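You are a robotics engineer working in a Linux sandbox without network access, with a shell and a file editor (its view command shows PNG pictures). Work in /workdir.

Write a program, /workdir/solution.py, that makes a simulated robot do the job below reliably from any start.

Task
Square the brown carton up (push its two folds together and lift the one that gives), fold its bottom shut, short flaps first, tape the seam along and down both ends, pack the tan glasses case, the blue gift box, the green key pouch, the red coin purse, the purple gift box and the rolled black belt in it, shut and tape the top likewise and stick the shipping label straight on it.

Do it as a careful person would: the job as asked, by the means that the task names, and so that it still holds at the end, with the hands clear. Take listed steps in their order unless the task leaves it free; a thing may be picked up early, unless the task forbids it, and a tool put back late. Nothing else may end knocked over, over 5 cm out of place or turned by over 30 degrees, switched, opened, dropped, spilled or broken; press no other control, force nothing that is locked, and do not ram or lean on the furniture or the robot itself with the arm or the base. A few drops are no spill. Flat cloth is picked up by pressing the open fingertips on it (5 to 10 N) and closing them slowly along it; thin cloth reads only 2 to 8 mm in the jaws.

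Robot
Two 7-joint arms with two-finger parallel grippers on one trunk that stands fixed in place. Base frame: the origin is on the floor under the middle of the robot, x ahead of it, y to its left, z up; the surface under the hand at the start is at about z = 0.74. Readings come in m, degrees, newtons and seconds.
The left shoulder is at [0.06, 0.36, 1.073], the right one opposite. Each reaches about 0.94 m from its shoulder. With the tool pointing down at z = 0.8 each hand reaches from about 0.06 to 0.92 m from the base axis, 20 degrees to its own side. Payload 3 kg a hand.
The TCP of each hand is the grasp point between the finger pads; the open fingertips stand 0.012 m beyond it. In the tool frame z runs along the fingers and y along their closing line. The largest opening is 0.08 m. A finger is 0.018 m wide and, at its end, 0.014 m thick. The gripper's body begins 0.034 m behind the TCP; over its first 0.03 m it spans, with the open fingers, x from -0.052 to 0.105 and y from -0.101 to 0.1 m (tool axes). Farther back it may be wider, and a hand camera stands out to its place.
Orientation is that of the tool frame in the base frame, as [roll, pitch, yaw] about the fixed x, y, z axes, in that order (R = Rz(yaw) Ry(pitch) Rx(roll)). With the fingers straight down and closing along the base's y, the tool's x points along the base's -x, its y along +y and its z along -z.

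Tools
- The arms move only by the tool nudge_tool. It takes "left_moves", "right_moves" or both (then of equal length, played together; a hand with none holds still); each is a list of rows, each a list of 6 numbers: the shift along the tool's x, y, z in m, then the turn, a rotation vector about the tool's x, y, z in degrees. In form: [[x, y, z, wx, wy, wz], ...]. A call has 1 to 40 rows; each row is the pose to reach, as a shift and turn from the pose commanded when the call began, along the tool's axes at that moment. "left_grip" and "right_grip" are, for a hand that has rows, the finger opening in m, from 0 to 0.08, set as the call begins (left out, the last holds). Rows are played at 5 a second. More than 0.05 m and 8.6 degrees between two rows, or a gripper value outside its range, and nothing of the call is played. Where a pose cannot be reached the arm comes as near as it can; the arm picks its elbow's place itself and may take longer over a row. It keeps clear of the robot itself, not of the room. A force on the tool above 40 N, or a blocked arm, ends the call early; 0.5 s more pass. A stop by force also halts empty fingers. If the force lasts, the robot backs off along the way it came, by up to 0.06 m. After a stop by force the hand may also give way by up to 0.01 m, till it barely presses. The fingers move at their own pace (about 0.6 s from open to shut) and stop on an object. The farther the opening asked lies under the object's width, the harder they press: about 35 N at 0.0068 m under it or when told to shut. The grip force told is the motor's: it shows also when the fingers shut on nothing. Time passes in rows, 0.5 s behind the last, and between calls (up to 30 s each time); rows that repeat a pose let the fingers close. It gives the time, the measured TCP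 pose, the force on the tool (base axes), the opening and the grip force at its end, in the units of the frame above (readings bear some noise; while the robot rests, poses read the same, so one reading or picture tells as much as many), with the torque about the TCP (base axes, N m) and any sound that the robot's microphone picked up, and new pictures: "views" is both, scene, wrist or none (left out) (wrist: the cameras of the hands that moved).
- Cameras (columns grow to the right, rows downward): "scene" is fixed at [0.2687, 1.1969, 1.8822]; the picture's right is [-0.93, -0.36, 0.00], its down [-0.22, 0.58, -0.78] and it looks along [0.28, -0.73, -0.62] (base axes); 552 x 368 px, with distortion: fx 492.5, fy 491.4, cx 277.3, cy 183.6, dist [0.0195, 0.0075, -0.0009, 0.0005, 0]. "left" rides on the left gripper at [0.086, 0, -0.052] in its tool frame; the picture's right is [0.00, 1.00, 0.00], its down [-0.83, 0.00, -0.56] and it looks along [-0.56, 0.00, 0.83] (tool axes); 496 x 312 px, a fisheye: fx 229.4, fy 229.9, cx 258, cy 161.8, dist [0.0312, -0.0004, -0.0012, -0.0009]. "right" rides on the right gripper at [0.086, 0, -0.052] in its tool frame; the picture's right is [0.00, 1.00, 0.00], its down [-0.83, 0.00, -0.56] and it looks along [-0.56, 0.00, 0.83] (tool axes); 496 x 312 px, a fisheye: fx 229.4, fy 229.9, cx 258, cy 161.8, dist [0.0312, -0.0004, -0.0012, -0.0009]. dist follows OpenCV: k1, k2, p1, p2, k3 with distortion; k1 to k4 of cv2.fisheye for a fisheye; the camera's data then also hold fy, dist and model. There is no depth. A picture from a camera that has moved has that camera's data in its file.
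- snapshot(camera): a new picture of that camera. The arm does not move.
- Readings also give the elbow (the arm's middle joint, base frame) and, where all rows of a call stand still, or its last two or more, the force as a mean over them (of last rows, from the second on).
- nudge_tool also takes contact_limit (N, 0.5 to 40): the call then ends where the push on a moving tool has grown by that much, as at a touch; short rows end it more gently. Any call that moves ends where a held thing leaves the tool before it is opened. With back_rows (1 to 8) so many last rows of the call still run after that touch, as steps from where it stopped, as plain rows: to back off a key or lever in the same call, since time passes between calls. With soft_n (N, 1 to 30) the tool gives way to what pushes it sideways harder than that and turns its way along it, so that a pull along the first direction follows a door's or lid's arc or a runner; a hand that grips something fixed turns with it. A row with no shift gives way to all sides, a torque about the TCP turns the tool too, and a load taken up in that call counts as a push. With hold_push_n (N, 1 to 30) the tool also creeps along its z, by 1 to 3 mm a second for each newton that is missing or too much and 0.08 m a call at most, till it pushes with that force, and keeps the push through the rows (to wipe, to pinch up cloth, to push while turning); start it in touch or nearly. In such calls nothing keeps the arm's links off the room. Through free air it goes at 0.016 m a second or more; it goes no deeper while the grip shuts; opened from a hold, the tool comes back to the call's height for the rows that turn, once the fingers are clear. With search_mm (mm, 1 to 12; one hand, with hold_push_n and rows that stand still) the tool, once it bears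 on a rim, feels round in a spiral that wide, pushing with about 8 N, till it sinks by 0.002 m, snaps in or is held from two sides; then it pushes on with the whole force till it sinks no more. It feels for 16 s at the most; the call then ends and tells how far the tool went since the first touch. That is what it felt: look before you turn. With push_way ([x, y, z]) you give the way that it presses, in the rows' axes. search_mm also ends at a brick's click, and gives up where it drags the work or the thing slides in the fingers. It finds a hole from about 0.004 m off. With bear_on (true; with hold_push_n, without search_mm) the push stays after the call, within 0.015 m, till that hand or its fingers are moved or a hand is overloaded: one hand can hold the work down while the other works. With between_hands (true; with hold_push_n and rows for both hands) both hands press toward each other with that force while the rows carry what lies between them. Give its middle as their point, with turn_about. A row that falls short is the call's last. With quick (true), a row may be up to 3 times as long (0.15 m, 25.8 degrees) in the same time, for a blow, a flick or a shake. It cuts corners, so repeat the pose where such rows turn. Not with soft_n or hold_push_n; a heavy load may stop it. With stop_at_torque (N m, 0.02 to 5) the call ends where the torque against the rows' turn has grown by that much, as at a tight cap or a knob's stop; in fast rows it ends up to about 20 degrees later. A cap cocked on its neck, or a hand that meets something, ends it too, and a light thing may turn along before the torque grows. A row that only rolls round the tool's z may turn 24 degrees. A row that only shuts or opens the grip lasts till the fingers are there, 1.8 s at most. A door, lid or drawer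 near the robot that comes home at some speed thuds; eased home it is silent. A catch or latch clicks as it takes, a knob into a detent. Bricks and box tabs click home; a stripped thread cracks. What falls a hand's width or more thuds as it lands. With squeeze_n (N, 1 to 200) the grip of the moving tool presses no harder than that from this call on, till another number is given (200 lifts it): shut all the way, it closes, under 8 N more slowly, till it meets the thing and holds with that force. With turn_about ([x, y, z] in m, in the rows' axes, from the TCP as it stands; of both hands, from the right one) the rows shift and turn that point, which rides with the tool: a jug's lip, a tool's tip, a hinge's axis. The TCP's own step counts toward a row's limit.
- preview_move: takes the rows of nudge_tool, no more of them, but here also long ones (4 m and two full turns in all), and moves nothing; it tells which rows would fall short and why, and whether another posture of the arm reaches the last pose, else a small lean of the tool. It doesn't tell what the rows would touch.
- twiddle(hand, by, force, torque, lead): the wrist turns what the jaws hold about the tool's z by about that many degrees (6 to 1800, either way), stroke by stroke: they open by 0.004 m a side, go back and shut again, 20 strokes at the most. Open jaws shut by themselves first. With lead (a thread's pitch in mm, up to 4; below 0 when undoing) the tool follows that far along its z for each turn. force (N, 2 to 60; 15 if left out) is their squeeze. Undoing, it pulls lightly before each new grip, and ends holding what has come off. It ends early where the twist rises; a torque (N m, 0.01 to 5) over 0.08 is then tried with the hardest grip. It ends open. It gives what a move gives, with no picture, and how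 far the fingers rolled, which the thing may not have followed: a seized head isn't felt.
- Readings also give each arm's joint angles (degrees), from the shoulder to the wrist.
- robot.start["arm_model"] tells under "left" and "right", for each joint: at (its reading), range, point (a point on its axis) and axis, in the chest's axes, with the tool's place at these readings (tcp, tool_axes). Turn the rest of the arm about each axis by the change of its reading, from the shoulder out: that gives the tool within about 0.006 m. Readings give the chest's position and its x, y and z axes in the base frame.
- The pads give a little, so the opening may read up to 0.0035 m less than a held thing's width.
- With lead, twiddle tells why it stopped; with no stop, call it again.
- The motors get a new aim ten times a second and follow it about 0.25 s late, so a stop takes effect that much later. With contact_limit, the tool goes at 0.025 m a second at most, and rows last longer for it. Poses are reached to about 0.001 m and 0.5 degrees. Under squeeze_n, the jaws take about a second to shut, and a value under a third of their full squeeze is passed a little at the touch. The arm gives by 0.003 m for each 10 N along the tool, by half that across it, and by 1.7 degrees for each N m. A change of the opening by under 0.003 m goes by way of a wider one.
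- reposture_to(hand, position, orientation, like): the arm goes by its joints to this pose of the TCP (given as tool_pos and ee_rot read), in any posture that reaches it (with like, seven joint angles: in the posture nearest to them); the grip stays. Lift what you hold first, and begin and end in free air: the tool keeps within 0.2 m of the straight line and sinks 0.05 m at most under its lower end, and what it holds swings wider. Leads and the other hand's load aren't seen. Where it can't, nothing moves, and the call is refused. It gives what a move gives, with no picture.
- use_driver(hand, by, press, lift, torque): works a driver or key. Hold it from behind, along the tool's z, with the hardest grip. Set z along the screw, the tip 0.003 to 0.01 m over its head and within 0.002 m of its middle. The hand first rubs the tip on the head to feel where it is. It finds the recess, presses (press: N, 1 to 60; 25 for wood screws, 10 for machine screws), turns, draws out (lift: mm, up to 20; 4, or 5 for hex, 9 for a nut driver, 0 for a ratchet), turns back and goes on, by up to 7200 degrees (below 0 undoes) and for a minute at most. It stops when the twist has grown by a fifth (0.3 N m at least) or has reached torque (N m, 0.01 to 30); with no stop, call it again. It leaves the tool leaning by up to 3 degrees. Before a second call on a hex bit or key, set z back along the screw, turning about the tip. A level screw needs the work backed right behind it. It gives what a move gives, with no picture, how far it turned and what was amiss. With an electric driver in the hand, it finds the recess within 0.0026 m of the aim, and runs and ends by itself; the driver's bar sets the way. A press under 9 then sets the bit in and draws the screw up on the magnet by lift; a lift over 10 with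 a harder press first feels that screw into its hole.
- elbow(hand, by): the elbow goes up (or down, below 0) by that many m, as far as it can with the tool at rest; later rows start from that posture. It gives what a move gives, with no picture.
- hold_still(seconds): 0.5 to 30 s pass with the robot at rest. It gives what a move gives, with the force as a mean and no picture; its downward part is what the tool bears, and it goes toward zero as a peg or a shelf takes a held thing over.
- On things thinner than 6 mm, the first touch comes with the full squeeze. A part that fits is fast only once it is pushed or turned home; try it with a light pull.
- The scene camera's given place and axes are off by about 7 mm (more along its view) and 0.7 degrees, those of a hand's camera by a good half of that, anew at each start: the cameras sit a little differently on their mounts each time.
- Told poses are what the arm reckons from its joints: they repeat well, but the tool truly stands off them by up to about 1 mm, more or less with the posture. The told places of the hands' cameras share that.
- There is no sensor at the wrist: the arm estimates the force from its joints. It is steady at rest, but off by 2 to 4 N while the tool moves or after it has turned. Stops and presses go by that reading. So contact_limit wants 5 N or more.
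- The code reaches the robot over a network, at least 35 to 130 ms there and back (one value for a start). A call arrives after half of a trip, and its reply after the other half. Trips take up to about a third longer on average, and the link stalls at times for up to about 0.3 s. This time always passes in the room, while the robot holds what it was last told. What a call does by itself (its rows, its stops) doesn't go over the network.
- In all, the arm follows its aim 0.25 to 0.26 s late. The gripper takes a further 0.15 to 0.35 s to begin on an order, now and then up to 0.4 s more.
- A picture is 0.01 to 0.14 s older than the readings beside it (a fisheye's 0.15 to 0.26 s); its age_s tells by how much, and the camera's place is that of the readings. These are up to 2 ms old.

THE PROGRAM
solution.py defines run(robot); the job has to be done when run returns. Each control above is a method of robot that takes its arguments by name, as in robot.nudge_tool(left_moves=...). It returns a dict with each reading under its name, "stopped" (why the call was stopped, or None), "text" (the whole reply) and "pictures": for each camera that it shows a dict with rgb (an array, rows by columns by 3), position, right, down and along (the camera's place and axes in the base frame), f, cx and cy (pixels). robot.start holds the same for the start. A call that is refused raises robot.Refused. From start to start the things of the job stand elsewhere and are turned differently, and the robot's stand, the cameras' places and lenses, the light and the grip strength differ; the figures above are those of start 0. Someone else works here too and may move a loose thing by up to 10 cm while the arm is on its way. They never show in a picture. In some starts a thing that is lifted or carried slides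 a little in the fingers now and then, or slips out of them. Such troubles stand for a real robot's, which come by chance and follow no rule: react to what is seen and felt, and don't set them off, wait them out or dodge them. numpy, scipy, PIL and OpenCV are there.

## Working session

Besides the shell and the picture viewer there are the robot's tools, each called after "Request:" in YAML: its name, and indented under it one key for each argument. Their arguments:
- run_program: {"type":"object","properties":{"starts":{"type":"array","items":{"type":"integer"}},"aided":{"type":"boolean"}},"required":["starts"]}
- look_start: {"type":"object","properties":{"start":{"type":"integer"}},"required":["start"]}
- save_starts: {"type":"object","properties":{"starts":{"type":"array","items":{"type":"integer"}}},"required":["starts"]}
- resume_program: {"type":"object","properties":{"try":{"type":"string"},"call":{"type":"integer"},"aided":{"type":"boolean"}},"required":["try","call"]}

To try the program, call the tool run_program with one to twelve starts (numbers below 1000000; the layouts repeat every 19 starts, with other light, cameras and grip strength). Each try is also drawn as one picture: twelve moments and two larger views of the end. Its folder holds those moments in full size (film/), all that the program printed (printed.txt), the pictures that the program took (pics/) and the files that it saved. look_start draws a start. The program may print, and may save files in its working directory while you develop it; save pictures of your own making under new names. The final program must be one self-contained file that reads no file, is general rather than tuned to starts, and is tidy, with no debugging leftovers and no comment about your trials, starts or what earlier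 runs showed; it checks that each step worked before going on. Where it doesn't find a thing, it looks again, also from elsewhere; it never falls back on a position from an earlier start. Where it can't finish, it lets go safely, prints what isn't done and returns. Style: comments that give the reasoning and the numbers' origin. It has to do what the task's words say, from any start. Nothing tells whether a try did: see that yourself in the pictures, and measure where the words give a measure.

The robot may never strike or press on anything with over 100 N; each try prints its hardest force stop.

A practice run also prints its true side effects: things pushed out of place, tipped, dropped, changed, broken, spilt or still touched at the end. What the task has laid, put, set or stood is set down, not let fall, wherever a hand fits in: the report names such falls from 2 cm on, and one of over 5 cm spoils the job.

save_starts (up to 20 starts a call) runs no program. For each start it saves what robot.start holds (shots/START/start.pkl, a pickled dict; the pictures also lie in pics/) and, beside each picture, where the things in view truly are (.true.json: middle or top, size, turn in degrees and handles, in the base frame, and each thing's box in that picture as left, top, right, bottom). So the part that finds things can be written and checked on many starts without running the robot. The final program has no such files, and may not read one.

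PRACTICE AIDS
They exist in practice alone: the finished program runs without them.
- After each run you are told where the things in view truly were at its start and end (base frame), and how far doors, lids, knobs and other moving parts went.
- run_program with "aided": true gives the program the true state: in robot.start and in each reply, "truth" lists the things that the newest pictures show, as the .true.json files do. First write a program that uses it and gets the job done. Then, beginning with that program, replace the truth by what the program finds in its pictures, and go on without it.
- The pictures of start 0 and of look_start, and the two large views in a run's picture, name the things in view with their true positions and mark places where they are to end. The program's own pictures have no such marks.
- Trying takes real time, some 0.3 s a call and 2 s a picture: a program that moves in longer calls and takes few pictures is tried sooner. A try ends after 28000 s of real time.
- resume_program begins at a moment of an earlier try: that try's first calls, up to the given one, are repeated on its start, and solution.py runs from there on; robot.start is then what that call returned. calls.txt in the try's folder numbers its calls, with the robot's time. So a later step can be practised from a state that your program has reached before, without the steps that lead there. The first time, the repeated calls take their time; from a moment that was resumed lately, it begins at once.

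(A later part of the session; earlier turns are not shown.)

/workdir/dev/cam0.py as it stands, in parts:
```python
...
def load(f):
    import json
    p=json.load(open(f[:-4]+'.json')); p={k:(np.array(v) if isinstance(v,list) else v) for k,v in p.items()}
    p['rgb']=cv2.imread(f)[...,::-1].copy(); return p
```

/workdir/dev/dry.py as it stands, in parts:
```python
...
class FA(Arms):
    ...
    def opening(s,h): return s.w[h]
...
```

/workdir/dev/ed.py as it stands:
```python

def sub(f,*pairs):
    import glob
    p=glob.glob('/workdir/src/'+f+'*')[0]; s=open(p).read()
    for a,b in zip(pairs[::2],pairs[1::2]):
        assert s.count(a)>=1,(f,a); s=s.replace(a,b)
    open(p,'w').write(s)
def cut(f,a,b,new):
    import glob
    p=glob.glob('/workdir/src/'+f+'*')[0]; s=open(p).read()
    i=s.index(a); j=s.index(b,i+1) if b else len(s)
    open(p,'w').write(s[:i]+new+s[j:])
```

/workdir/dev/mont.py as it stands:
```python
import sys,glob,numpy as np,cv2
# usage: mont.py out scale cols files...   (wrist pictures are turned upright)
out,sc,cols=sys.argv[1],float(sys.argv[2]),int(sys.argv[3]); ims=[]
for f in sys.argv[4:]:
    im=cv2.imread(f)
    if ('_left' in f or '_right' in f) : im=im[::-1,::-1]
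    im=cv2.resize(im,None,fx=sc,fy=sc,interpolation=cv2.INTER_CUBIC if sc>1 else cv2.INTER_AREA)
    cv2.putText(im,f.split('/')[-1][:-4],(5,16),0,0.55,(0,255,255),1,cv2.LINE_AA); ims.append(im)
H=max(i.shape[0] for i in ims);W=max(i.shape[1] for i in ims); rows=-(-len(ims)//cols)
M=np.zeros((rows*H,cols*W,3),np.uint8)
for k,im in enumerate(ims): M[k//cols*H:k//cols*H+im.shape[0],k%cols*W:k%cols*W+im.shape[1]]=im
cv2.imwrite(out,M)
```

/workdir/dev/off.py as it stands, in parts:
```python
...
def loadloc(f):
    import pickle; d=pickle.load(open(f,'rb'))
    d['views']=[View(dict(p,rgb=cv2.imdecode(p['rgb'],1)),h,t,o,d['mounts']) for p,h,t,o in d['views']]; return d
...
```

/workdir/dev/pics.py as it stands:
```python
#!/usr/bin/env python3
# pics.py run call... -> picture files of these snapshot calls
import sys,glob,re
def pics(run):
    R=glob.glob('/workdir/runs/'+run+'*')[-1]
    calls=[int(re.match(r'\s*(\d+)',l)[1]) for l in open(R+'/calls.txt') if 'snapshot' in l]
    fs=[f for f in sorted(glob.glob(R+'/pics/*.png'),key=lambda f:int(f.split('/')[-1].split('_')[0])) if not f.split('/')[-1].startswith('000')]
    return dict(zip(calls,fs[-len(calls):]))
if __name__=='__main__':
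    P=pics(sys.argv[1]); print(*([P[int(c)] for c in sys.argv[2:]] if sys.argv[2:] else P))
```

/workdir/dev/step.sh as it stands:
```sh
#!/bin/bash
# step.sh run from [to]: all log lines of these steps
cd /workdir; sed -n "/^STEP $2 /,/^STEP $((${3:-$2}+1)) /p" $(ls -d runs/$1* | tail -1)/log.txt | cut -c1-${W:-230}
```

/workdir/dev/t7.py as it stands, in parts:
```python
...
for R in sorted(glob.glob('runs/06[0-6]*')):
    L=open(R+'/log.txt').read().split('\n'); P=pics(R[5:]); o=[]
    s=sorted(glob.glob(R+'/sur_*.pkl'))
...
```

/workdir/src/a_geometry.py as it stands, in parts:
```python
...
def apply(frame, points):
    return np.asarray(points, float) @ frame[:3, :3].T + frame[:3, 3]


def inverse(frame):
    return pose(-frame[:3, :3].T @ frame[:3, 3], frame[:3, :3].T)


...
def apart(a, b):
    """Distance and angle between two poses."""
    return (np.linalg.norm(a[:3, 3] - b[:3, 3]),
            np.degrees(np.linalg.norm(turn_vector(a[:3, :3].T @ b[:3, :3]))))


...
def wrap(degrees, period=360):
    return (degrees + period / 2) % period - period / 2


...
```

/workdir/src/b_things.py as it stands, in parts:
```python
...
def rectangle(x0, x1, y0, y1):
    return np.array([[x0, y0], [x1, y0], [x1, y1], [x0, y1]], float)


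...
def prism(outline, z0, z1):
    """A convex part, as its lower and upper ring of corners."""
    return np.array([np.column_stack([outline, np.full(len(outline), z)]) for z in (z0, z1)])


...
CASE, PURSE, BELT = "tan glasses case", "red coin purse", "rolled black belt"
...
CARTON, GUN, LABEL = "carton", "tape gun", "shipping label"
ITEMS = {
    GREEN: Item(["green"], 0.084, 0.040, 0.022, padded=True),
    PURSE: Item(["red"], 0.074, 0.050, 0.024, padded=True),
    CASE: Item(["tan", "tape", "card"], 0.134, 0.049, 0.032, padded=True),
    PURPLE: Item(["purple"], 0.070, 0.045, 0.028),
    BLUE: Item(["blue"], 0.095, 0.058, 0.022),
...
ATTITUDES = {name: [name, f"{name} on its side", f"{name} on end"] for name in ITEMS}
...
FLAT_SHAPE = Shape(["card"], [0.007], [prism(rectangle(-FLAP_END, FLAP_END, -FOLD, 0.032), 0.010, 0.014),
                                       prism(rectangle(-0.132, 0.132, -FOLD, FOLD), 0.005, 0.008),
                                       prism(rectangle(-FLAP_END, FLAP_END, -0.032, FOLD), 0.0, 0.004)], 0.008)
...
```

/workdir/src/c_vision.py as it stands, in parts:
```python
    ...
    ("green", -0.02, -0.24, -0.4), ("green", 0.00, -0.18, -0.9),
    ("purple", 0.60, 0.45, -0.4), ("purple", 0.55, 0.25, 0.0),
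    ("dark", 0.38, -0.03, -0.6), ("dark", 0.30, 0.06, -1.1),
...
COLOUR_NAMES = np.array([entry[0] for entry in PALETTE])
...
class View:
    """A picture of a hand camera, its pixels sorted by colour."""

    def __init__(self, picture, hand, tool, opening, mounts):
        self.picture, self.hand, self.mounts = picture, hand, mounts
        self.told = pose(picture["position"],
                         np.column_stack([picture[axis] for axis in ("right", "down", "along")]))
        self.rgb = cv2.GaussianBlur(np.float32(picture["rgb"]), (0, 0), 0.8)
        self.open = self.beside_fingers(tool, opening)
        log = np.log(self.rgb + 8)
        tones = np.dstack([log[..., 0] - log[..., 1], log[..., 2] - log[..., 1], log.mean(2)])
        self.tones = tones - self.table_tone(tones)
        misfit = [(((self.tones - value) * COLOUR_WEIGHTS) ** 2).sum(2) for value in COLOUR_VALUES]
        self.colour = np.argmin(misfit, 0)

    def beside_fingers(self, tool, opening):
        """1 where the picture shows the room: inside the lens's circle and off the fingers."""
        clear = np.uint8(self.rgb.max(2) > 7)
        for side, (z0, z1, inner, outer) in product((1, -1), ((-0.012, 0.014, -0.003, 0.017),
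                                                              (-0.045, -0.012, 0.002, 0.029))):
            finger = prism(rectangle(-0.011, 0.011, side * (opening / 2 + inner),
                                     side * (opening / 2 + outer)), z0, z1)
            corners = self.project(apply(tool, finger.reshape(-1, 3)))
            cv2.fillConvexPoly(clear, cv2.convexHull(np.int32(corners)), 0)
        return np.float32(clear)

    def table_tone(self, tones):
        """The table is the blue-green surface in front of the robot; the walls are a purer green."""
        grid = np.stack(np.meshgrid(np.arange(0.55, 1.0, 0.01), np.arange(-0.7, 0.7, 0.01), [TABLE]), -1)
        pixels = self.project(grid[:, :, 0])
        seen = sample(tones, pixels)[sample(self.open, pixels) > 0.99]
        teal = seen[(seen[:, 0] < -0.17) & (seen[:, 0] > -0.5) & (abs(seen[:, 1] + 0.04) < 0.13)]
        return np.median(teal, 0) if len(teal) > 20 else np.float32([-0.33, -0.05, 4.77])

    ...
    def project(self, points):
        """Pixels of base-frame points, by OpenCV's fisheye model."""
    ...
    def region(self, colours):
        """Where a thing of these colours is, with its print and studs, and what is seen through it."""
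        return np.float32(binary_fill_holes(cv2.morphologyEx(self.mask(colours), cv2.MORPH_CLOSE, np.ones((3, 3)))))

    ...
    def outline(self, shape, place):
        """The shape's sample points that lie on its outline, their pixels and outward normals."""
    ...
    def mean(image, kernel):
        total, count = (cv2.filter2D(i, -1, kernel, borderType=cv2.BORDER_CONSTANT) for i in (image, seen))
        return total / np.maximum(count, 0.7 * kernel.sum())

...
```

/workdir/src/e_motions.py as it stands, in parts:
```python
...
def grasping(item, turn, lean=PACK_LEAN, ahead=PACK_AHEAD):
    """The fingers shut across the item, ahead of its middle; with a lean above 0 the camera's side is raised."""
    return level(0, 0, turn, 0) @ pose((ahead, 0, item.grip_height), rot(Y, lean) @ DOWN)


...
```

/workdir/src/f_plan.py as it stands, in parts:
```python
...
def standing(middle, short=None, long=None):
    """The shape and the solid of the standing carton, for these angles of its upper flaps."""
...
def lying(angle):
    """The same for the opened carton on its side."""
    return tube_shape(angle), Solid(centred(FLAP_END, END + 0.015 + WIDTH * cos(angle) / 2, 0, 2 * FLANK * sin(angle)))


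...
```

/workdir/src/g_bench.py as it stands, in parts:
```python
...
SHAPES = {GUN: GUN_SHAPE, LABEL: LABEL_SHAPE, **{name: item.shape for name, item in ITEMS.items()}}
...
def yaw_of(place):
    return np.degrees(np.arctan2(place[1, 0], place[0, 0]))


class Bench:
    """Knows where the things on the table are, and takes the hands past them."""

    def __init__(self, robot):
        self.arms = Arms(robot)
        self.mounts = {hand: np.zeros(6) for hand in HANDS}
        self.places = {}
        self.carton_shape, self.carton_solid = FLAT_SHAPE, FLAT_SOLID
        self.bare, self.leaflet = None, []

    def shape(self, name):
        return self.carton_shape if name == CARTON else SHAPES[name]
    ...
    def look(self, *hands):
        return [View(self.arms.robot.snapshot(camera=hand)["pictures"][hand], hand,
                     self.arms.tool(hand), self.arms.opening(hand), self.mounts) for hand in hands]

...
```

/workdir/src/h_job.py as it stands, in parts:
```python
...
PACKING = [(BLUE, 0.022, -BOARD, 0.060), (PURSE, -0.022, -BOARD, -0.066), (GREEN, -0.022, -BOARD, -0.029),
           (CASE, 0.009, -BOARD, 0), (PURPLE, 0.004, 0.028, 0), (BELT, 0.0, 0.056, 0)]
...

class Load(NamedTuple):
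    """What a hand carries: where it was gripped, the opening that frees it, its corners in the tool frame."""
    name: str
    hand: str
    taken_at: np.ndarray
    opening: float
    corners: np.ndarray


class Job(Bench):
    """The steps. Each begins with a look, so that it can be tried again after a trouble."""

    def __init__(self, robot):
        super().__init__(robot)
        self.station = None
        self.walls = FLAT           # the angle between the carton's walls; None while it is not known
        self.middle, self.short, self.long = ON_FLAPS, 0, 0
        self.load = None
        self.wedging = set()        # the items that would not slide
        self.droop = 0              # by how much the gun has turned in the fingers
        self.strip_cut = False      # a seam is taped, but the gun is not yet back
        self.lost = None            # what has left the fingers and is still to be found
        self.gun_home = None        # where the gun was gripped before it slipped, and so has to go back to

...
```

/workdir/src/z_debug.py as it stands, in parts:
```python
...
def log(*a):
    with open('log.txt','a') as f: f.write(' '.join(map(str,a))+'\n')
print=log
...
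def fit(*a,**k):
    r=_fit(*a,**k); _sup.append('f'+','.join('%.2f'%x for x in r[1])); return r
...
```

```bash
cd /workdir; dev/s.sh 068; W=130 dev/step.sh 068_start204 14 | head -50
```

```text
## runs/068_start203
  TAPE 0.18 0.47 0.50 0.79
STEP 11 spread the short top flaps @183
  LOC carton (638 11 -92.2) err(-0 5 -0) off 5 f0.87
STEP 13 pack the red coin purse @209
  LOC carton (639 14 -92.4) err(1 5 1) off 5 f0.75 s0.50 f0.09 f0.07 f0.01 f0.06 f0.08 f0.09 f0.02
STEP 15 pack the tan glasses case @248
  LOC carton (638 16 -92.3) err(0 5 1) off 2 f0.70 s0.39 f0.07 f0.04 f0.02 f0.04 f0.04 f0.00
STEP 16 pack the purple gift box @263
  LOC purple (836 -382 -11.3) err(-1 -1 -0) off 1 f0.66 s0.87 f0.63 f0.23 f0.44 f0.19 f0.25 f0.15
  LOC purple (824 -429 -11.3) err(-1 -2 -0) off 3 f0.64 s0.86 f0.64 f0.25 f0.51 f0.21 f0.27 f0.32
STEP 17 pack the rolled black belt @293
  LOC carton (639 12 -92.7) err(1 5 0) off 4 f0.73 s0.50 f0.09 f0.07 f0.05 f0.03 f0.04
STEP 19 turn the top's seam to the robot @320
  LOC carton (639 12 -93.5) err(0 5 -1) off 2 f0.83
  TAPE 0.18 0.47 0.52 0.75
STEP 23 lay the label on the top @415
  LOC carton (651 4 -12.2) err(-1 1 -0) off 2 f0.69 s0.94 f0.67 f0.52 f0.65
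  label f1.00
  Done.
  END @450
## runs/068_start204
STEP 0 look over the table @0
  SURVEY 10 cart(0 1 0) tape(-0 1 0) ship(-1 1 1) gree(-0 1 0) red (-1 0 -0) tan (-1 -0 0) purp(-0 1 -0) blue(-1 0 0) roll(0 -0 -0)
STEP 7 tape the bottom @84
  LOC carton (648 40 -10.4) err(5 -0 -0) off 8 f0.81
  TAPE 0.20 0.52 0.55 0.75
STEP 8 turn the carton over @148
  LOC carton (648 40 -10.1) err(5 0 -0) off 1 f0.81
STEP 11 spread the short top flaps @176
  LOC carton (626 42 -91.8) err(0 6 0) off 4 f0.87
STEP 14 pack the green key pouch @222
   c243 t669 |R 643 -148 959 F-1,1,0 w0  STOP stopped in row 12 (right hand): the held thing left the tool; the commanded pose is now the measured one
  TROUBLE the load slipped out of the fingers
  Not done: pack the green key pouch; pack the tan glasses case; pack the purple gift box; pack the rolled black belt; fold the short top flaps; turn the top's seam to the robot; fold the long top flaps; tape the top; peel the label
  END @310
## runs/068_start206
STEP 3 stand it bottom up @44
  LOC carton (622 14 0.2) err(-0 -5 -1) off 1 f0.84
  TAPE 0.23 0.43 0.50 0.75
  TAPE 0.23 0.45 0.50 0.78
  label f1.00
  Done.
  END @438
## runs/068_start208
STEP 6 fold the long bottom flaps @69
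  LOC carton (648 1 -13.2) err(5 -0 -1) off 4 f0.92
STEP 7 tape the bottom @77
  LOC carton (654 1 -9.8) err(6 -1 -1) off 12 f0.86
  TAPE 0.27 0.48 0.51 0.77
STEP 8 turn the carton over @144
  LOC carton (654 1 -9.7) err(6 -1 -1) off 1 f0.88
STEP 14 pack the green key pouch @217
   c225 t589 |R 630 -493 831 F2,0,0 w15  STOP stopped in row 2 (right hand): the held thing left the tool; the commanded pose is now the measured one
  TROUBLE the load slipped out of the fingers
  TAPE 0.30 0.49 0.52 0.78
  label f1.00
  Done.
  END @474
## runs/068_start210
  TAPE 0.23 0.46 0.48 0.74
STEP 8 turn the carton over @177
  LOC carton (651 1 -13.2) err(5 -2 -0) off 1 f0.86
STEP 9 spread the long top flaps @187
  LOC carton (666 -1 -4.6) err(-5 -1 0) off 2 f0.93
STEP 12 pack the blue gift box @212
  LOC carton (643 -1 -92.3) err(1 2 -0) off 2 f0.60 s0.52 f0.07 f0.05 f0.14 f0.14 f0.07 f0.11 f0.11
STEP 13 pack the red coin purse @244
  LOC carton (642 2 -91.4) err(-0 4 1) off 4 f0.69 s0.50 f0.05 f0.06 f0.06 f0.01 f0.04 f0.06 f0.06
STEP 14 pack the green key pouch @264
  LOC carton (642 5 -91.4) err(0 3 1) off 3 f0.66 s0.54 f0.06 f0.08 f0.04 f0.05 f0.15
  TAPE 0.25 0.46 0.50 0.74
  label f1.00
  Done.
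  END @483
## runs/068_start214
STEP 2 square the carton up @19
  LOC carton (622 115 0.7) err(0 -6 -0) off 9 f0.82
STEP 3 stand it bottom up @43
  LOC carton (622 116 0.7) err(0 -5 -0) off 0 f0.82
  TAPE 0.26 0.47 0.55 0.77
STEP 17 pack the rolled black belt @298
  LOC rolled (674 472 -14.9) err(0 -2 0) off 85 f0.00 s0.92 f0.96
  TAPE 0.35 0.46 0.57 0.81
  label f1.00
  Done.
  END @459
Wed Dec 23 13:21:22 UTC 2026
STEP 14 pack the green key pouch @222
SHIFT green key pouch right slide 643 -349 740
 c223 t638 |L 560 380 1080 F-1,1,-1 w80 
 c224 t639 reposture_to |L 560 380 1080 F-1,1,0 w80 
 c225 t642 |R 656 -307 844 F0,0,-2 w80 
LOC green (640 -308 1.1) err(-3 2 0) off 3 f0.97
 c227 t644 |R 635 -308 783 F1,0,-2 w4 
 c228 t644 |R 635 -308 783 F1,1,-2 w4 
 c229 t646 |R 635 -309 776 F2,0,0 w4 
 c230 t647 |R 635 -309 776 F3,-1,2 w4 
 c231 t648 |R 635 -309 776 F2,-1,6 w4 
 c232 t650 |R 638 -349 776 F-3,2,4 w4 
 c233 t652 |R 655 -349 842 F-4,2,-1 w4 
 c234 t653 |R 655 -349 842 F-3,1,-1 w80 
LOC green (643 -348 1.8) err(-3 1 1) off 1 f0.97
 c236 t657 |R 561 -380 1081 F-3,0,0 w80 
 c237 t660 |R 669 -346 826 F-3,2,-2 w80 
LOC green (644 -348 1.7) err(-2 1 1) off 1 f0.99
 c239 t661 |R 662 -348 796 F-2,1,-2 w58 
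 c240 t663 |R 652 -348 758 F0,-1,1 w58 
 c241 t665 |R 652 -348 758 F-1,-1,1 w40 
 c242 t666 |R 652 -349 827 F-3,0,-1 w40 
 c243 t669 |R 643 -148 959 F-1,1,0 w0  STOP stopped in row 12 (right hand): the held thing left the tool; the commanded pose is no
TROUBLE the load slipped out of the fingers
Trying to pack the green key pouch: the load slipped out of the fingers.
 c244 t672 |R 559 -382 1080 F-2,2,0 w80 
 c245 t675 |L 550 499 1080 F-2,0,-1 w80 |R 550 -60 1080 F-3,0,1 w80 
 c248 t679 |L 549 140 1081 F-1,1,0 w80 |R 549 -420 1080 F-2,0,1 w80 
 c249 snap rbf=90
 c251 t684 |L 721 330 1080 F-2,-2,0 w80 |R 720 -240 1080 F-2,0,5 w80 
 c254 t693 |L 680 300 1120 F-2,2,-1 w80 |R 680 -200 1120 F-2,-2,0 w80 
 c257 t702 |L 721 580 1119 F-2,-1,-2 w80 |R 721 -480 1121 F-2,-1,3 w80 
Trying to pack the green key pouch: the green key pouch is not seen on the table.
 c260 t710 |L 560 380 1080 F-1,1,-2 w80 |R 561 -380 1080 F-2,0,1 w80 
 c261 t713 |L 550 500 1081 F-1,0,0 w80 |R 549 -60 1080 F-2,-1,2 w80 
 c264 t716 |L 550 139 1080 F-1,1,-1 w80 |R 550 -420 1080 F-2,0,4 w80 
 c267 t721 |L 720 330 1079 F0,-1,0 w80 |R 720 -240 1079 F-3,0,4 w80 
 c270 t732 |L 680 300 1120 F0,2,-1 w80 |R 680 -200 1120 F-1,-2,0 w80 
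 c273 t741 |L 719 580 1122 F-2,0,-1 w80 |R 719 -480 1121 F-1,2,5 w80 
Trying to pack the green key pouch: the green key pouch is not seen on the table.
 c276 t748 |L 561 380 1079 F-1,1,0 w80 |R 560 -380 1080 F-3,0,2 w80 
 c277 t750 reposture_to |R 559 -380 1080 F-1,0,0 w80 
 c278 t753 |L 550 500 1080 F-2,0,-1 w80 |R 552 -60 1079 F-2,-1,2 w80 
 c281 t756 |L 552 140 1081 F-2,1,0 w80 |R 550 -420 1081 F-1,-1,3 w80 
 c284 t761 |L 720 330 1079 F0,-1,-1 w80 |R 720 -240 1080 F-3,0,5 w80 
 c287 t771 |L 680 300 1120 F-2,3,-1 w80 |R 680 -201 1120 F-1,-1,0 w80 
 c290 t779 |L 720 580 1120 F-1,-1,-1 w80 |R 720 -479 1121 F-3,0,4 w80 
Trying to pack the green key pouch: the green key pouch is not seen on the table.
 c293 t787 |L 560 380 1080 F0,0,-1 w80 |R 561 -380 1081 F-1,-1,1 w80 
 c294 t790 |L 550 500 1080 F-2,1,0 w80 |R 550 -59 1079 F-2,-2,3 w80 
```

```bash
cd /workdir; grep -B2 "left the tool" runs/*/log.txt | grep -v "^--" | sed 's/runs\///; s/\/log.txt//; s/the held thing.*//; s/stopped in//; s/ F[-0-9,]*//; s/ T[-0-9.,]* w[0-9.]*//' | cut -c1-110 | awk 'NR%3==1{printf "%s",$0;next}{sub(/^[^ ]* /,""); printf " ;%s",$0; if(NR%3==0)print ""}' | cut -c1-200
```

```text
052_start129- c262 t622 |R 810 -485 758 w58  ;c263 t623 |R 792 -484 835 w58  ;c264 t625 |R 752 -344 898 w18  STOP  row 10 (right hand): 
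052_start129:TROUBLE a move was stopped:  row 10 (right hand):  ;c188 t488 |R 918 -477 763 w70  ;c189 t489 |R 883 -470 832 w62 
054_start129: c190 t490 |R 879 -472 832 w30  STOP  row 3 (right hand):  ;c246 t589 |L 727 485 759 w50  ;c247 t590 |L 741 496 836 w50 
055_start129: c248 t593 |L 712 338 943 w9 thud STOP  row 9 (left hand):  ;c225 t555 |R 603 -433 757 w39  ;c226 t556 |R 607 -415 836 w31 
056_start129: c227 t557 |R 608 -415 869 w0  STOP  row 3 (right hand):  ;c84 t296 |R 747 -115 769 w22  ;c86 t298 |R 747 -115 819 w0 
060_start140: c87 t299 |R 747 -115 819 w0  STOP  row 1 (right hand):  ;c112 t348 |R 756 -120 769 w24  ;c113 t349 |R 757 -120 769 w22 
060_start140: c115 t352 |R 756 -120 819 w0  STOP  row 8 (right hand):  ;c425 t994 |R 696 -281 768 w22  ;c427 t997 |R 696 -281 820 w0 
063_start153: c428 t998 |R 696 -282 819 w0  STOP  row 1 (right hand):  ;c359 t882 |L 656 452 764 w55  ;c360 t884 |L 655 452 834 w47 
064_start153: c361 t884 |L 655 452 835 w15  STOP  row 1 (left hand):  ;c259 t671 |L 677 565 766 w49  ;c260 t672 |L 676 564 836 w49 
066_start169: c261 t674 |L 666 465 928 w0  STOP  row 7 (left hand):  ;c241 t665 |R 652 -348 758 w40  ;c242 t666 |R 652 -349 827 w40 
068_start204: c243 t669 |R 643 -148 959 w0  STOP  row 12 (right hand):  ;c223 t586 |R 630 -493 757 w40  ;c224 t588 |R 630 -493 828 w35 
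068_start208: c225 t589 |R 630 -493 831 w15  STOP  row 2 (right hand): 
```

```bash
cd /workdir; python3 dev/mont.py /tmp/m.png 1 2 $(python3 dev/pics.py 068_start204 247 250 253 256)
```

```text
(no output)
```

View /tmp/m.png

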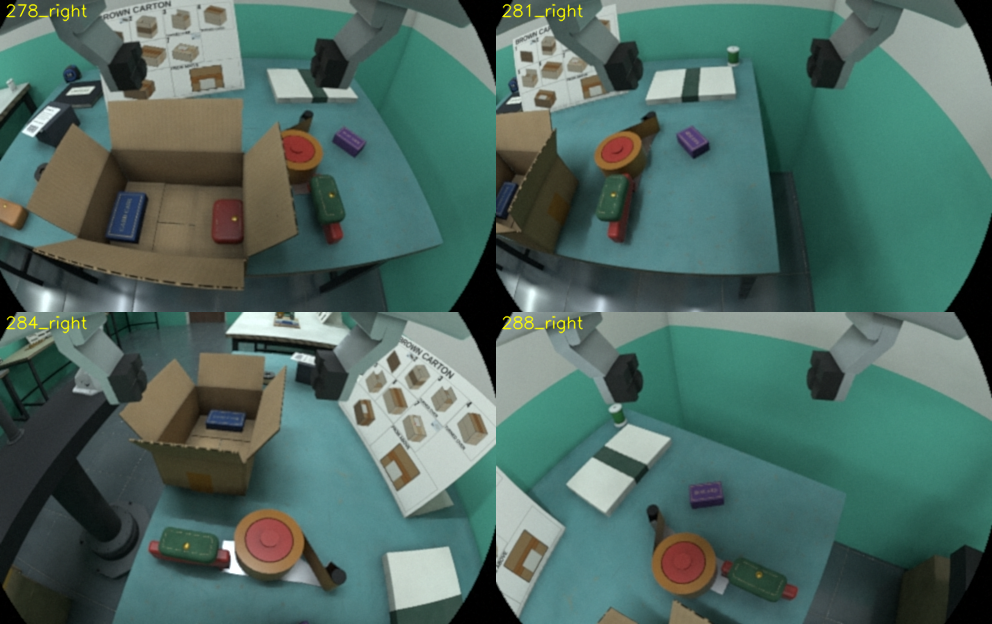

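```bash
cd /workdir; cat dev/t8.py; sed -n '19,80p' dev/off.py; grep -n -B1 "f0.6[0-6]" runs/068_start2{03,10}/log.txt | cut -c1-90 | grep -v LOC; ls runs/068_start210/loc_2[0-9][0-9].pkl runs/068_start203/loc_2[6-9]*
```

```text
exec(open('/workdir/dev/off.py').read())
ims=[]
for f in sys.argv[1:]:
    d=loadloc(f); n=d['name']; h,mid,sh,lo=d['carton']
    S=SHAPES[n] if n!=CARTON else standing(mid,sh,lo)[0] if h[0]<.13 else FLAT_SHAPE if h[2]<.01 else lying(88)[0]
    for v in d['views']: ims+=[draw(v,[(S,d['true'] if d['true'] is not None else d['prior'])],1),classes(v)]
cv2.imwrite('/workdir/v/a.png',tile(ims,2))
    return o
def yaw_(T): return np.degrees(np.arctan2(T[1,0],T[0,0]))
def draw(view,items,sc=2):
    im=cv2.resize(np.uint8(view.picture['rgb'][...,::-1]*(0.5+0.5*view.open[...,None])),None,fx=sc,fy=sc,interpolation=cv2.INTER_CUBIC)
    for sh,pl in items:
        for q in view.outline(sh,pl)[1]: cv2.circle(im,tuple(np.int32((q+.5)*sc)),1,(0,0,255),-1)
        for q in view.edges(sh,pl,2)[1]: cv2.circle(im,tuple(np.int32((q+.5)*sc)),1,(0,255,255),-1)
    return im[::-1,::-1]
def tile(ims,cols):
    ims=list(ims)
    while len(ims)%cols: ims.append(ims[0]*0)
    return np.vstack([np.hstack(ims[i:i+cols]) for i in range(0,len(ims),cols)])
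_COL=dict(table=(140,140,60),wall=(60,160,60),card=(90,140,190),beige=(170,200,220),tan=(30,110,220),tape=(0,200,255),red=(0,0,255),blue=(255,80,0),green=(0,255,0),purple=(200,0,160),dark=(30,30,30),grey=(150,150,150),white=(255,255,255))
def classes(view,sc=1):
    return cv2.resize(np.uint8([_COL[n] for n in COLOUR_NAMES])[view.colour],None,fx=sc,fy=sc,interpolation=cv2.INTER_NEAREST)[::-1,::-1]
def state(f):
    import pickle; return pickle.load(open(f,'rb'))[2]
def loadloc(f):
    import pickle; d=pickle.load(open(f,'rb'))
    d['views']=[View(dict(p,rgb=cv2.imdecode(p['rgb'],1)),h,t,o,d['mounts']) for p,h,t,o in d['views']]; return d
def rect_(view,frame,us,vs,f):
    U,V=np.meshgrid(us,vs); P=np.stack(np.broadcast_arrays(*f(U,V)),-1); return sample(np.uint8(view.picture['rgb'][...,::-1]),view.project(apply(frame,P)))
runs/068_start203/log.txt-278- c265 t662 |R 830 -369 852 F2,2,1 w80 
--
runs/068_start203/log.txt-290- c277 t678 |R 816 -417 846 F-1,0,-2 w80 
--
runs/068_start203/log.txt-432- c416 t1097 |L 646 -40 1030 F0,-1,0 w0 |R 604 -226 1046 F1,-
--
runs/068_start210/log.txt-243- c233 t601 |R 649 -1 1009 F0,-1,1 w58 
--
runs/068_start210/log.txt-285- c272 t680 |R 649 2 1008 F0,1,-1 w39 
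runs/068_start203/loc_266.pkl
runs/068_start203/loc_278.pkl
runs/068_start203/loc_281.pkl
runs/068_start203/loc_287.pkl
runs/068_start203/loc_297.pkl
runs/068_start210/loc_208.pkl
runs/068_start210/loc_215.pkl
runs/068_start210/loc_225.pkl
runs/068_start210/loc_228.pkl
runs/068_start210/loc_234.pkl
runs/068_start210/loc_248.pkl
runs/068_start210/loc_254.pkl
runs/068_start210/loc_267.pkl
runs/068_start210/loc_273.pkl
runs/068_start210/loc_286.pkl
runs/068_start210/loc_292.pkl
```

```bash
cd /workdir; python3 dev/t8.py runs/068_start203/loc_278.pkl runs/068_start210/loc_234.pkl runs/068_start210/loc_273.pkl
```

```text
(no output)
```

View /workdir/v/a.png

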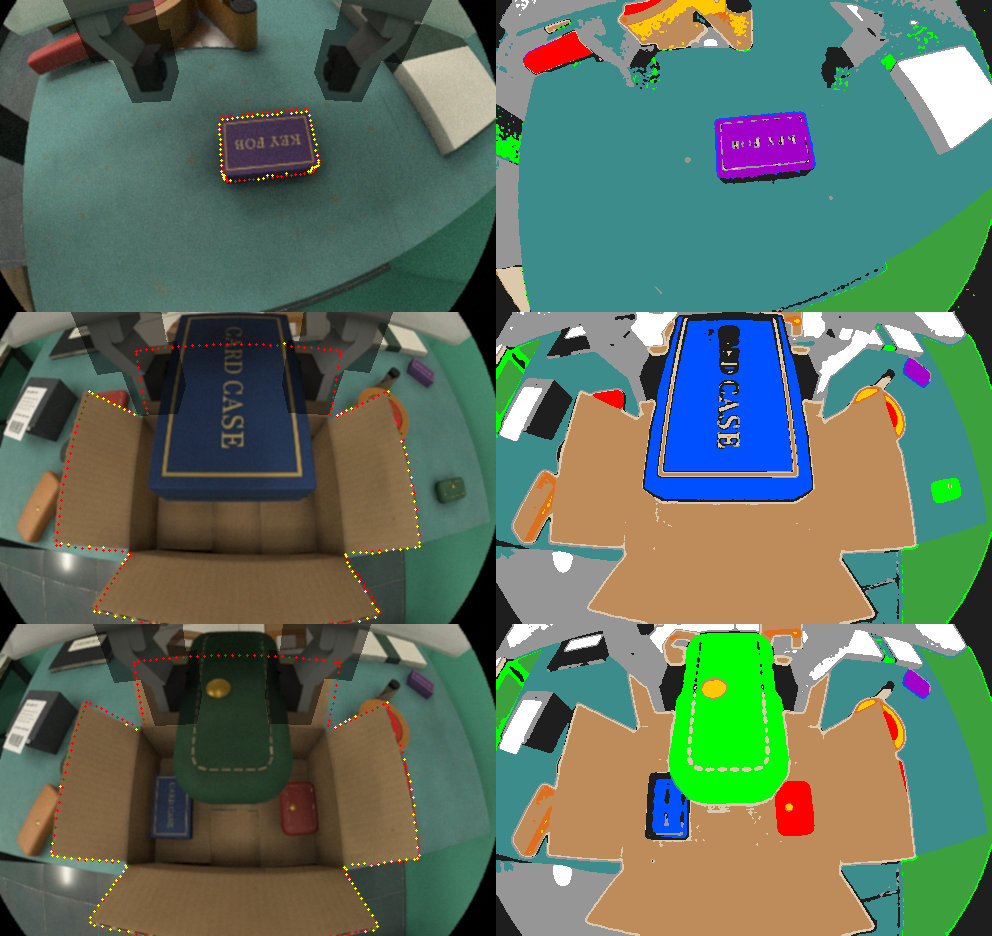

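```bash
cd /workdir; cat dev/t10.py; cat > dev/t12.py <<'E'
# tones of pixels inside the true outline of items that are misclassified
exec(open('/workdir/dev/off.py').read())
import pickle,collections
acc=collections.defaultdict(list)
for f in sorted(glob.glob('runs/06[2-8]*/loc_*.pkl')):
    if pickle.load(open(f,'rb'))['name'] not in ATTITUDES: continue
    d=loadloc(f); n=d['name']
    if d['true'] is None: continue
    v=d['views'][0]; px=v.outline(SHAPES[n],d['true'])[1]; m=np.zeros(v.open.shape,np.uint8)
    cv2.fillConvexPoly(m,cv2.convexHull(np.int32(px)),1); m=(cv2.erode(m,np.ones((9,9)))>0)&(v.open>.9)
    bad=m&(v.region(SHAPES[n].colours)<.5)
    if bad.sum()>.03*m.sum(): acc[n].append((f[5:],bad.sum()/m.sum(),np.median(v.tones[bad],0),collections.Counter(COLOUR_NAMES[v.colour[bad]]).most_common(1)[0][0]))
for n,a in acc.items():
    print(n,len(a))
    for f,s,t,c in sorted(a,key=lambda x:-x[1])[:7]: print('  ',f,'%.2f'%s,t.round(2),c)
E
OMP_NUM_THREADS=1 python3 dev/t12.py
```

```text
exec(open('/workdir/dev/off.py').read())
import pickle
cv2.setNumThreads(1)
m0=View.mask
def m1(s,c): return np.float32(binary_fill_holes(m0(s,c)))
def m2(s,c): return np.float32(binary_fill_holes(cv2.morphologyEx(m0(s,c),cv2.MORPH_CLOSE,np.ones((3,3)))))
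def m3(s,c): return np.float32(binary_fill_holes(cv2.morphologyEx(m0(s,c),cv2.MORPH_CLOSE,cv2.getStructuringElement(cv2.MORPH_ELLIPSE,(7,7)))))
def one(f):
    d=pickle.load(open(f,'rb')); n=d['name']
    if d['true'] is None or (n==CARTON)!=('carton' in sys.argv) or apart(d['prior'],d['true'])[0]>.02: return
    d=loadloc(f); h,mid,sh,lo=d['carton']
    S=SHAPES[n] if n!=CARTON else standing(mid,sh,lo)[0] if h[0]<.13 else FLAT_SHAPE if h[2]<.01 else lying(88)[0]
    o=[]
    for m in (m0,m1,m2,m3):
        View.mask=m
        (p,),(s,)=fit(d['views'],[(S,d['prior'])],(12,5,2))
        o.append((s,1000*apart(p,d['true'])[0],abs(wrap(yaw_of(p)-yaw_of(d['true']),180))*(n!=BELT)))
    return f,n,np.array(o)
from multiprocessing import Pool
R=[r for r in Pool(2).map(one,sorted(glob.glob('runs/06*/loc_*.pkl'))) if r]
for n in sorted({r[1] for r in R}):
    A=np.array([r[2] for r in R if r[1]==n]); print(n,len(A))
    for k in range(4): print('   sup mean %.2f min %.2f  err mean %.1f max %.1f  yaw mean %.1f max %.1f'%(A[:,k,0].mean(),A[:,k,0].min(),A[:,k,1].mean(),A[:,k,1].max(),A[:,k,2].mean(),A[:,k,2].max()))
```

```bash
cd /workdir; sed -i 's/np.ones((9,9))/np.ones((5,5))/; s/>.03\*m/>.01*m/' dev/t12.py; OMP_NUM_THREADS=1 python3 dev/t12.py; python3 - <<'E'
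exec(open('/workdir/dev/off.py').read())
d=loadloc('runs/068_start203/loc_278.pkl'); v=d['views'][0]
np.set_printoptions(precision=2,suppress=True,linewidth=150)
print(v.tones[312-186:312-168,496-275:496-262].mean(1).T)
E
grep -h "^LOC" runs/06[4-8]*/log.txt | grep -v "off None" | python3 -c "
import sys,re,collections,numpy as np
A=collections.defaultdict(list)
for l in sys.stdin: A[l.split()[1]].append(max(map(float,re.findall(r' f([\d.]+)',l))))
for n,a in A.items(): print(n,len(a),np.sort(a)[:8],np.median(a))"
```

```text
tan glasses case 6
   066_start198/loc_296.pkl 0.03 [ 0.33 -0.12 -0.3 ] beige
   066_start198/loc_281.pkl 0.03 [ 0.4  -0.16 -0.43] beige
   066_start198/loc_293.pkl 0.02 [ 0.41 -0.16 -0.4 ] beige
   064_start153/loc_314.pkl 0.02 [ 0.38 -0.15 -0.33] beige
   062_start175/loc_254.pkl 0.02 [ 0.39 -0.17 -0.26] beige
   068_start203/loc_251.pkl 0.01 [ 0.46 -0.19 -0.32] beige
rolled black belt 17
   062_start175/loc_313.pkl 0.04 [ 0.13 -0.02 -0.14] table
   063_start153/loc_48.pkl 0.03 [ 0.18 -0.05 -0.17] table
   064_start153/loc_40.pkl 0.03 [ 0.13 -0.02 -0.4 ] table
   068_start214/loc_305.pkl 0.03 [ 0.14 -0.01 -0.24] table
   064_start153/loc_377.pkl 0.03 [ 0.18 -0.01 -0.22] table
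   068_start203/loc_297.pkl 0.03 [ 0.12 -0.02 -0.45] table
   064_start153/loc_29.pkl 0.03 [ 0.19 -0.05 -0.28] table
red coin purse 9
   066_start198/loc_229.pkl 0.04 [ 0.46 -0.04 -0.55] dark
   068_start210/loc_45.pkl 0.03 [ 0.56 -0.04 -0.66] dark
   066_start202/loc_233.pkl 0.02 [ 0.46 -0.04 -0.58] dark
   063_start153/loc_72.pkl 0.02 [ 0.54 -0.04 -0.75] dark
   064_start153/loc_54.pkl 0.02 [ 0.55 -0.04 -0.74] dark
   063_start155/loc_23.pkl 0.02 [ 0.57 -0.03 -1.1 ] dark
   068_start210/loc_248.pkl 0.01 [ 0.48 -0.03 -0.41] dark
purple gift box 15
   068_start203/loc_278.pkl 0.06 [ 0.31  0.27 -0.95] dark
   068_start203/loc_266.pkl 0.05 [ 0.33  0.28 -1.  ] dark
   066_start198/loc_311.pkl 0.04 [ 0.25  0.18 -0.75] dark
   068_start206/loc_256.pkl 0.03 [ 0.23  0.17 -0.65] blue
   068_start206/loc_253.pkl 0.03 [ 0.24  0.17 -0.35] blue
   068_start208/loc_303.pkl 0.03 [ 0.22  0.17 -0.52] blue
   068_start206/loc_270.pkl 0.02 [ 0.26  0.2  -0.5 ] blue
blue gift box 1
   068_start204/loc_186.pkl 0.02 [-0.03  0.11 -0.81] table
[[ 0.03  0.03  0.05  0.06  0.1   0.16  0.24  0.29  0.31  0.33  0.34  0.36  0.42  0.48  0.52  0.54  0.55  0.56]
 [-0.02 -0.03 -0.03 -0.01  0.03  0.11  0.19  0.24  0.28  0.3   0.31  0.33  0.39  0.43  0.43  0.42  0.39  0.31]
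 [-0.77 -0.83 -0.88 -0.93 -0.98 -1.02 -1.04 -1.04 -1.04 -1.01 -0.98 -0.95 -0.89 -0.73 -0.53 -0.38 -0.33 -0.29]]
rolled 18 [0.9  0.92 0.93 0.95 0.96 0.96 0.97 0.97] 0.97
carton 304 [0.6  0.63 0.64 0.64 0.66 0.67 0.69 0.69] 0.85
red 31 [1. 1. 1. 1. 1. 1. 1. 1.] 1.0
tape 21 [0.95 0.96 0.96 0.96 0.96 0.97 0.97 0.97] 0.97
blue 21 [0.64 0.84 0.95 0.95 0.95 0.96 0.97 0.97] 0.98
green 15 [0.76 0.87 0.88 0.92 0.93 0.95 0.95 0.96] 0.96
tan 16 [0.98 1.   1.   1.   1.   1.   1.   1.  ] 1.0
purple 24 [0.64 0.66 0.92 0.92 0.92 0.92 0.93 0.93] 0.965
shipping 9 [0.87 0.95 0.99 0.99 1.   1.   1.   1.  ] 1.0
```

```bash
cd /workdir; cat > /tmp/e.py <<'E'
exec(open('/workdir/dev/ed.py').read())
sub('c_','("purple", 0.55, 0.25, 0.0),','("purple", 0.55, 0.25, 0.0), ("purple", 0.38, 0.32, -1.0),',
'def __init__(self, picture, hand, tool, opening, mounts):','def __init__(self, picture, hand, tool, opening, mounts, load=None):',
'self.beside_fingers(tool, opening)','self.beside_fingers(tool, opening, load)')
cut('c_','    def beside_fingers','    def table_tone','''    def beside_fingers(self, tool, opening, load):
        """1 where the picture shows the room: inside the lens's circle, and off the fingers and an item in them."""
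        clear = np.uint8(self.rgb.max(2) > 7)
        parts = [prism(rectangle(-0.011, 0.011, side * (opening / 2 + inner), side * (opening / 2 + outer)), z0, z1)
                 for side in (1, -1)
                 for z0, z1, inner, outer in ((-0.012, 0.014, -0.003, 0.017), (-0.045, -0.012, 0.002, 0.029))]
        if load and load.hand == self.hand and load.name in ITEMS:
            parts.append(load.corners)
        for part in parts:
            cv2.fillConvexPoly(clear, cv2.convexHull(np.int32(self.project(apply(tool, part.reshape(-1, 3))))), 0)
        return np.float32(clear)

''')
sub('g_','self.arms.opening(hand), self.mounts) for','self.arms.opening(hand), self.mounts, self.load) for',
'        self.bare, self.leaflet = None, []\n','        self.bare, self.leaflet = None, []\n        self.load = None\n',
'class Bench:','''class Load(NamedTuple):
    """What a hand carries: where it was gripped, the opening that frees it, its corners in the tool frame."""
    name: str
    hand: str
    taken_at: np.ndarray
    opening: float
    corners: np.ndarray


class Bench:''')
cut('h_','class Load(','class Job(','')
sub('h_','        self.load = None\n        self.wedging','        self.wedging')
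E
python3 /tmp/e.py; cat > dev/t10.py <<'E'
exec(open('/workdir/dev/off.py').read())
import pickle
cv2.setNumThreads(1)
def one(f):
    d=pickle.load(open(f,'rb')); n=d['name']
    if d['true'] is None or apart(d['prior'],d['true'])[0]>.02: return
    held=n==CARTON and len(d['views'])==1
    if n==CARTON and not held and 'all' not in sys.argv: return
    h,mid,sh,lo=d['carton']; load=None
    if held:
        nm=next(e[0] for e in PACKING if e[0] in d['places']); it=ITEMS[nm]
        load=Load(nm,d['views'][0][1],None,0,apply(inverse(grasping(it,0)),prism(rectangle(-it.length/2,it.length/2,-it.width/2,it.width/2),0,it.height)))
    V=[View(dict(p,rgb=cv2.imdecode(p['rgb'],1)),h_,t,o,d['mounts'],load) for p,h_,t,o in d['views']]
    S=SHAPES[n] if n!=CARTON else standing(mid,sh,lo)[0] if h[0]<.13 else FLAT_SHAPE if h[2]<.01 else lying(88)[0]
    (p,),(s,)=fit(V,[(S,d['prior'])],(12,5,2))
    return f,n+(' held' if held else str((round(mid,2),sh,lo,round(h[2],2))) if n==CARTON else ''),np.array((s,1000*apart(p,d['true'])[0],abs(wrap(yaw_of(p)-yaw_of(d['true']),180))*(n!=BELT)))
from multiprocessing import Pool
R=[r for r in Pool(2).map(one,sorted(glob.glob('runs/0[67]*/loc_*.pkl'))) if r]
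for n in sorted({r[1] for r in R}):
    A=np.array([r[2] for r in R if r[1]==n]); F=[r[0] for r in R if r[1]==n]
    print(n,len(A),'sup mean %.2f min %.2f  err mean %.1f max %.1f  yaw mean %.1f max %.1f'%(A[:,0].mean(),A[:,0].min(),A[:,1].mean(),A[:,1].max(),A[:,2].mean(),A[:,2].max()),F[A[:,0].argmin()][5:])
E
OMP_NUM_THREADS=1 python3 dev/t10.py all
```

```text
blue gift box 26 sup mean 0.97 min 0.84  err mean 1.2 max 2.7  yaw mean 0.2 max 0.6 066_start202/loc_213.pkl
carton held 75 sup mean 0.82 min 0.67  err mean 3.7 max 6.3  yaw mean 0.9 max 1.5 068_start210/loc_234.pkl
carton(0.05, -33, -33, np.float64(0.09)) 21 sup mean 0.85 min 0.76  err mean 4.0 max 5.9  yaw mean 0.6 max 1.1 060_start133/loc_412.pkl
carton(0.05, 0, -33, np.float64(0.09)) 29 sup mean 0.86 min 0.77  err mean 3.8 max 5.8  yaw mean 0.5 max 1.2 060_start133/loc_277.pkl
carton(0.05, 0, 0, np.float64(0.09)) 15 sup mean 0.92 min 0.84  err mean 3.7 max 4.6  yaw mean 0.4 max 0.9 060_start133/loc_270.pkl
carton(0.05, None, (-33, -13.200000000000001), np.float64(0.09)) 11 sup mean 0.86 min 0.80  err mean 2.8 max 4.0  yaw mean 0.8 max 1.5 066_start198/loc_362.pkl
carton(0.05, None, -33, np.float64(0.09)) 13 sup mean 0.85 min 0.80  err mean 4.3 max 6.3  yaw mean 0.3 max 0.5 060_start133/loc_423.pkl
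carton(0.05, None, 50, np.float64(0.09)) 11 sup mean 0.82 min 0.76  err mean 2.0 max 2.7  yaw mean 0.3 max 0.8 066_start202/loc_346.pkl
carton(0.05, None, None, np.float64(0.05)) 48 sup mean 0.83 min 0.68  err mean 1.9 max 4.0  yaw mean 0.3 max 1.0 066_start202/loc_425.pkl
carton(0.14, 0, 0, np.float64(0.01)) 81 sup mean 0.87 min 0.83  err mean 1.1 max 2.3  yaw mean 0.2 max 0.6 066_start202/loc_12.pkl
carton(0.14, 0, 0, np.float64(0.09)) 19 sup mean 0.85 min 0.82  err mean 3.5 max 5.6  yaw mean 0.6 max 1.4 063_start155/loc_51.pkl
carton(0.14, 0, 0, np.float64(0.14)) 20 sup mean 0.96 min 0.91  err mean 1.1 max 2.3  yaw mean 0.3 max 0.8 060_start133/loc_127.pkl
carton(0.14, None, (0, 0.0), np.float64(0.14)) 22 sup mean 0.91 min 0.86  err mean 3.5 max 4.5  yaw mean 1.4 max 2.0 060_start133/loc_145.pkl
carton(0.14, None, 0, np.float64(0.14)) 22 sup mean 0.95 min 0.89  err mean 1.3 max 3.1  yaw mean 0.3 max 0.7 061_start156/loc_67.pkl
carton(0.14, None, 50, np.float64(0.14)) 21 sup mean 0.79 min 0.65  err mean 2.8 max 4.2  yaw mean 1.4 max 2.0 063_start169/loc_193.pkl
carton(0.14, None, None, np.float64(0.1)) 66 sup mean 0.84 min 0.59  err mean 4.3 max 6.5  yaw mean 1.0 max 2.2 060_start140/loc_100.pkl
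green key pouch 23 sup mean 0.94 min 0.76  err mean 2.6 max 4.1  yaw mean 0.6 max 1.4 066_start169/loc_237.pkl
purple gift box 35 sup mean 0.96 min 0.92  err mean 1.3 max 3.5  yaw mean 0.3 max 0.7 060_start133/loc_383.pkl
red coin purse 60 sup mean 1.00 min 1.00  err mean 1.5 max 3.4  yaw mean 0.4 max 1.2 060_start133/loc_22.pkl
rolled black belt 29 sup mean 0.98 min 0.90  err mean 1.8 max 2.9  yaw mean 0.0 max 0.0 066_start202/loc_302.pkl
shipping label 13 sup mean 0.97 min 0.83  err mean 1.5 max 2.4  yaw mean 0.3 max 0.9 062_start175/loc_413.pkl
tan glasses case 26 sup mean 1.00 min 0.98  err mean 1.7 max 3.5  yaw mean 0.2 max 0.6 066_start198/loc_278.pkl
```

```bash
cd /workdir; for r in 068_start203 068_start214; do python3 - $r <<'E'
import sys,re; sys.path.insert(0,'/workdir/dev')
from pics import pics
R=sys.argv[1]; P=pics(R); L=open('/workdir/runs/'+R+'/log.txt').read().split('\n')
for i,l in enumerate(L):
    if l.startswith('TAPE'):
        n=int(re.match(r' c(\d+)',[x for x in L[:i] if x.startswith(' c')][-1])[1]); k=sorted(k for k in P if k<n)[-2:]
        print(P[k[0]])
E
done > /tmp/f.txt; python3 dev/mont.py /tmp/m.png 1 2 $(cat /tmp/f.txt)
```

```text
(no output)
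```

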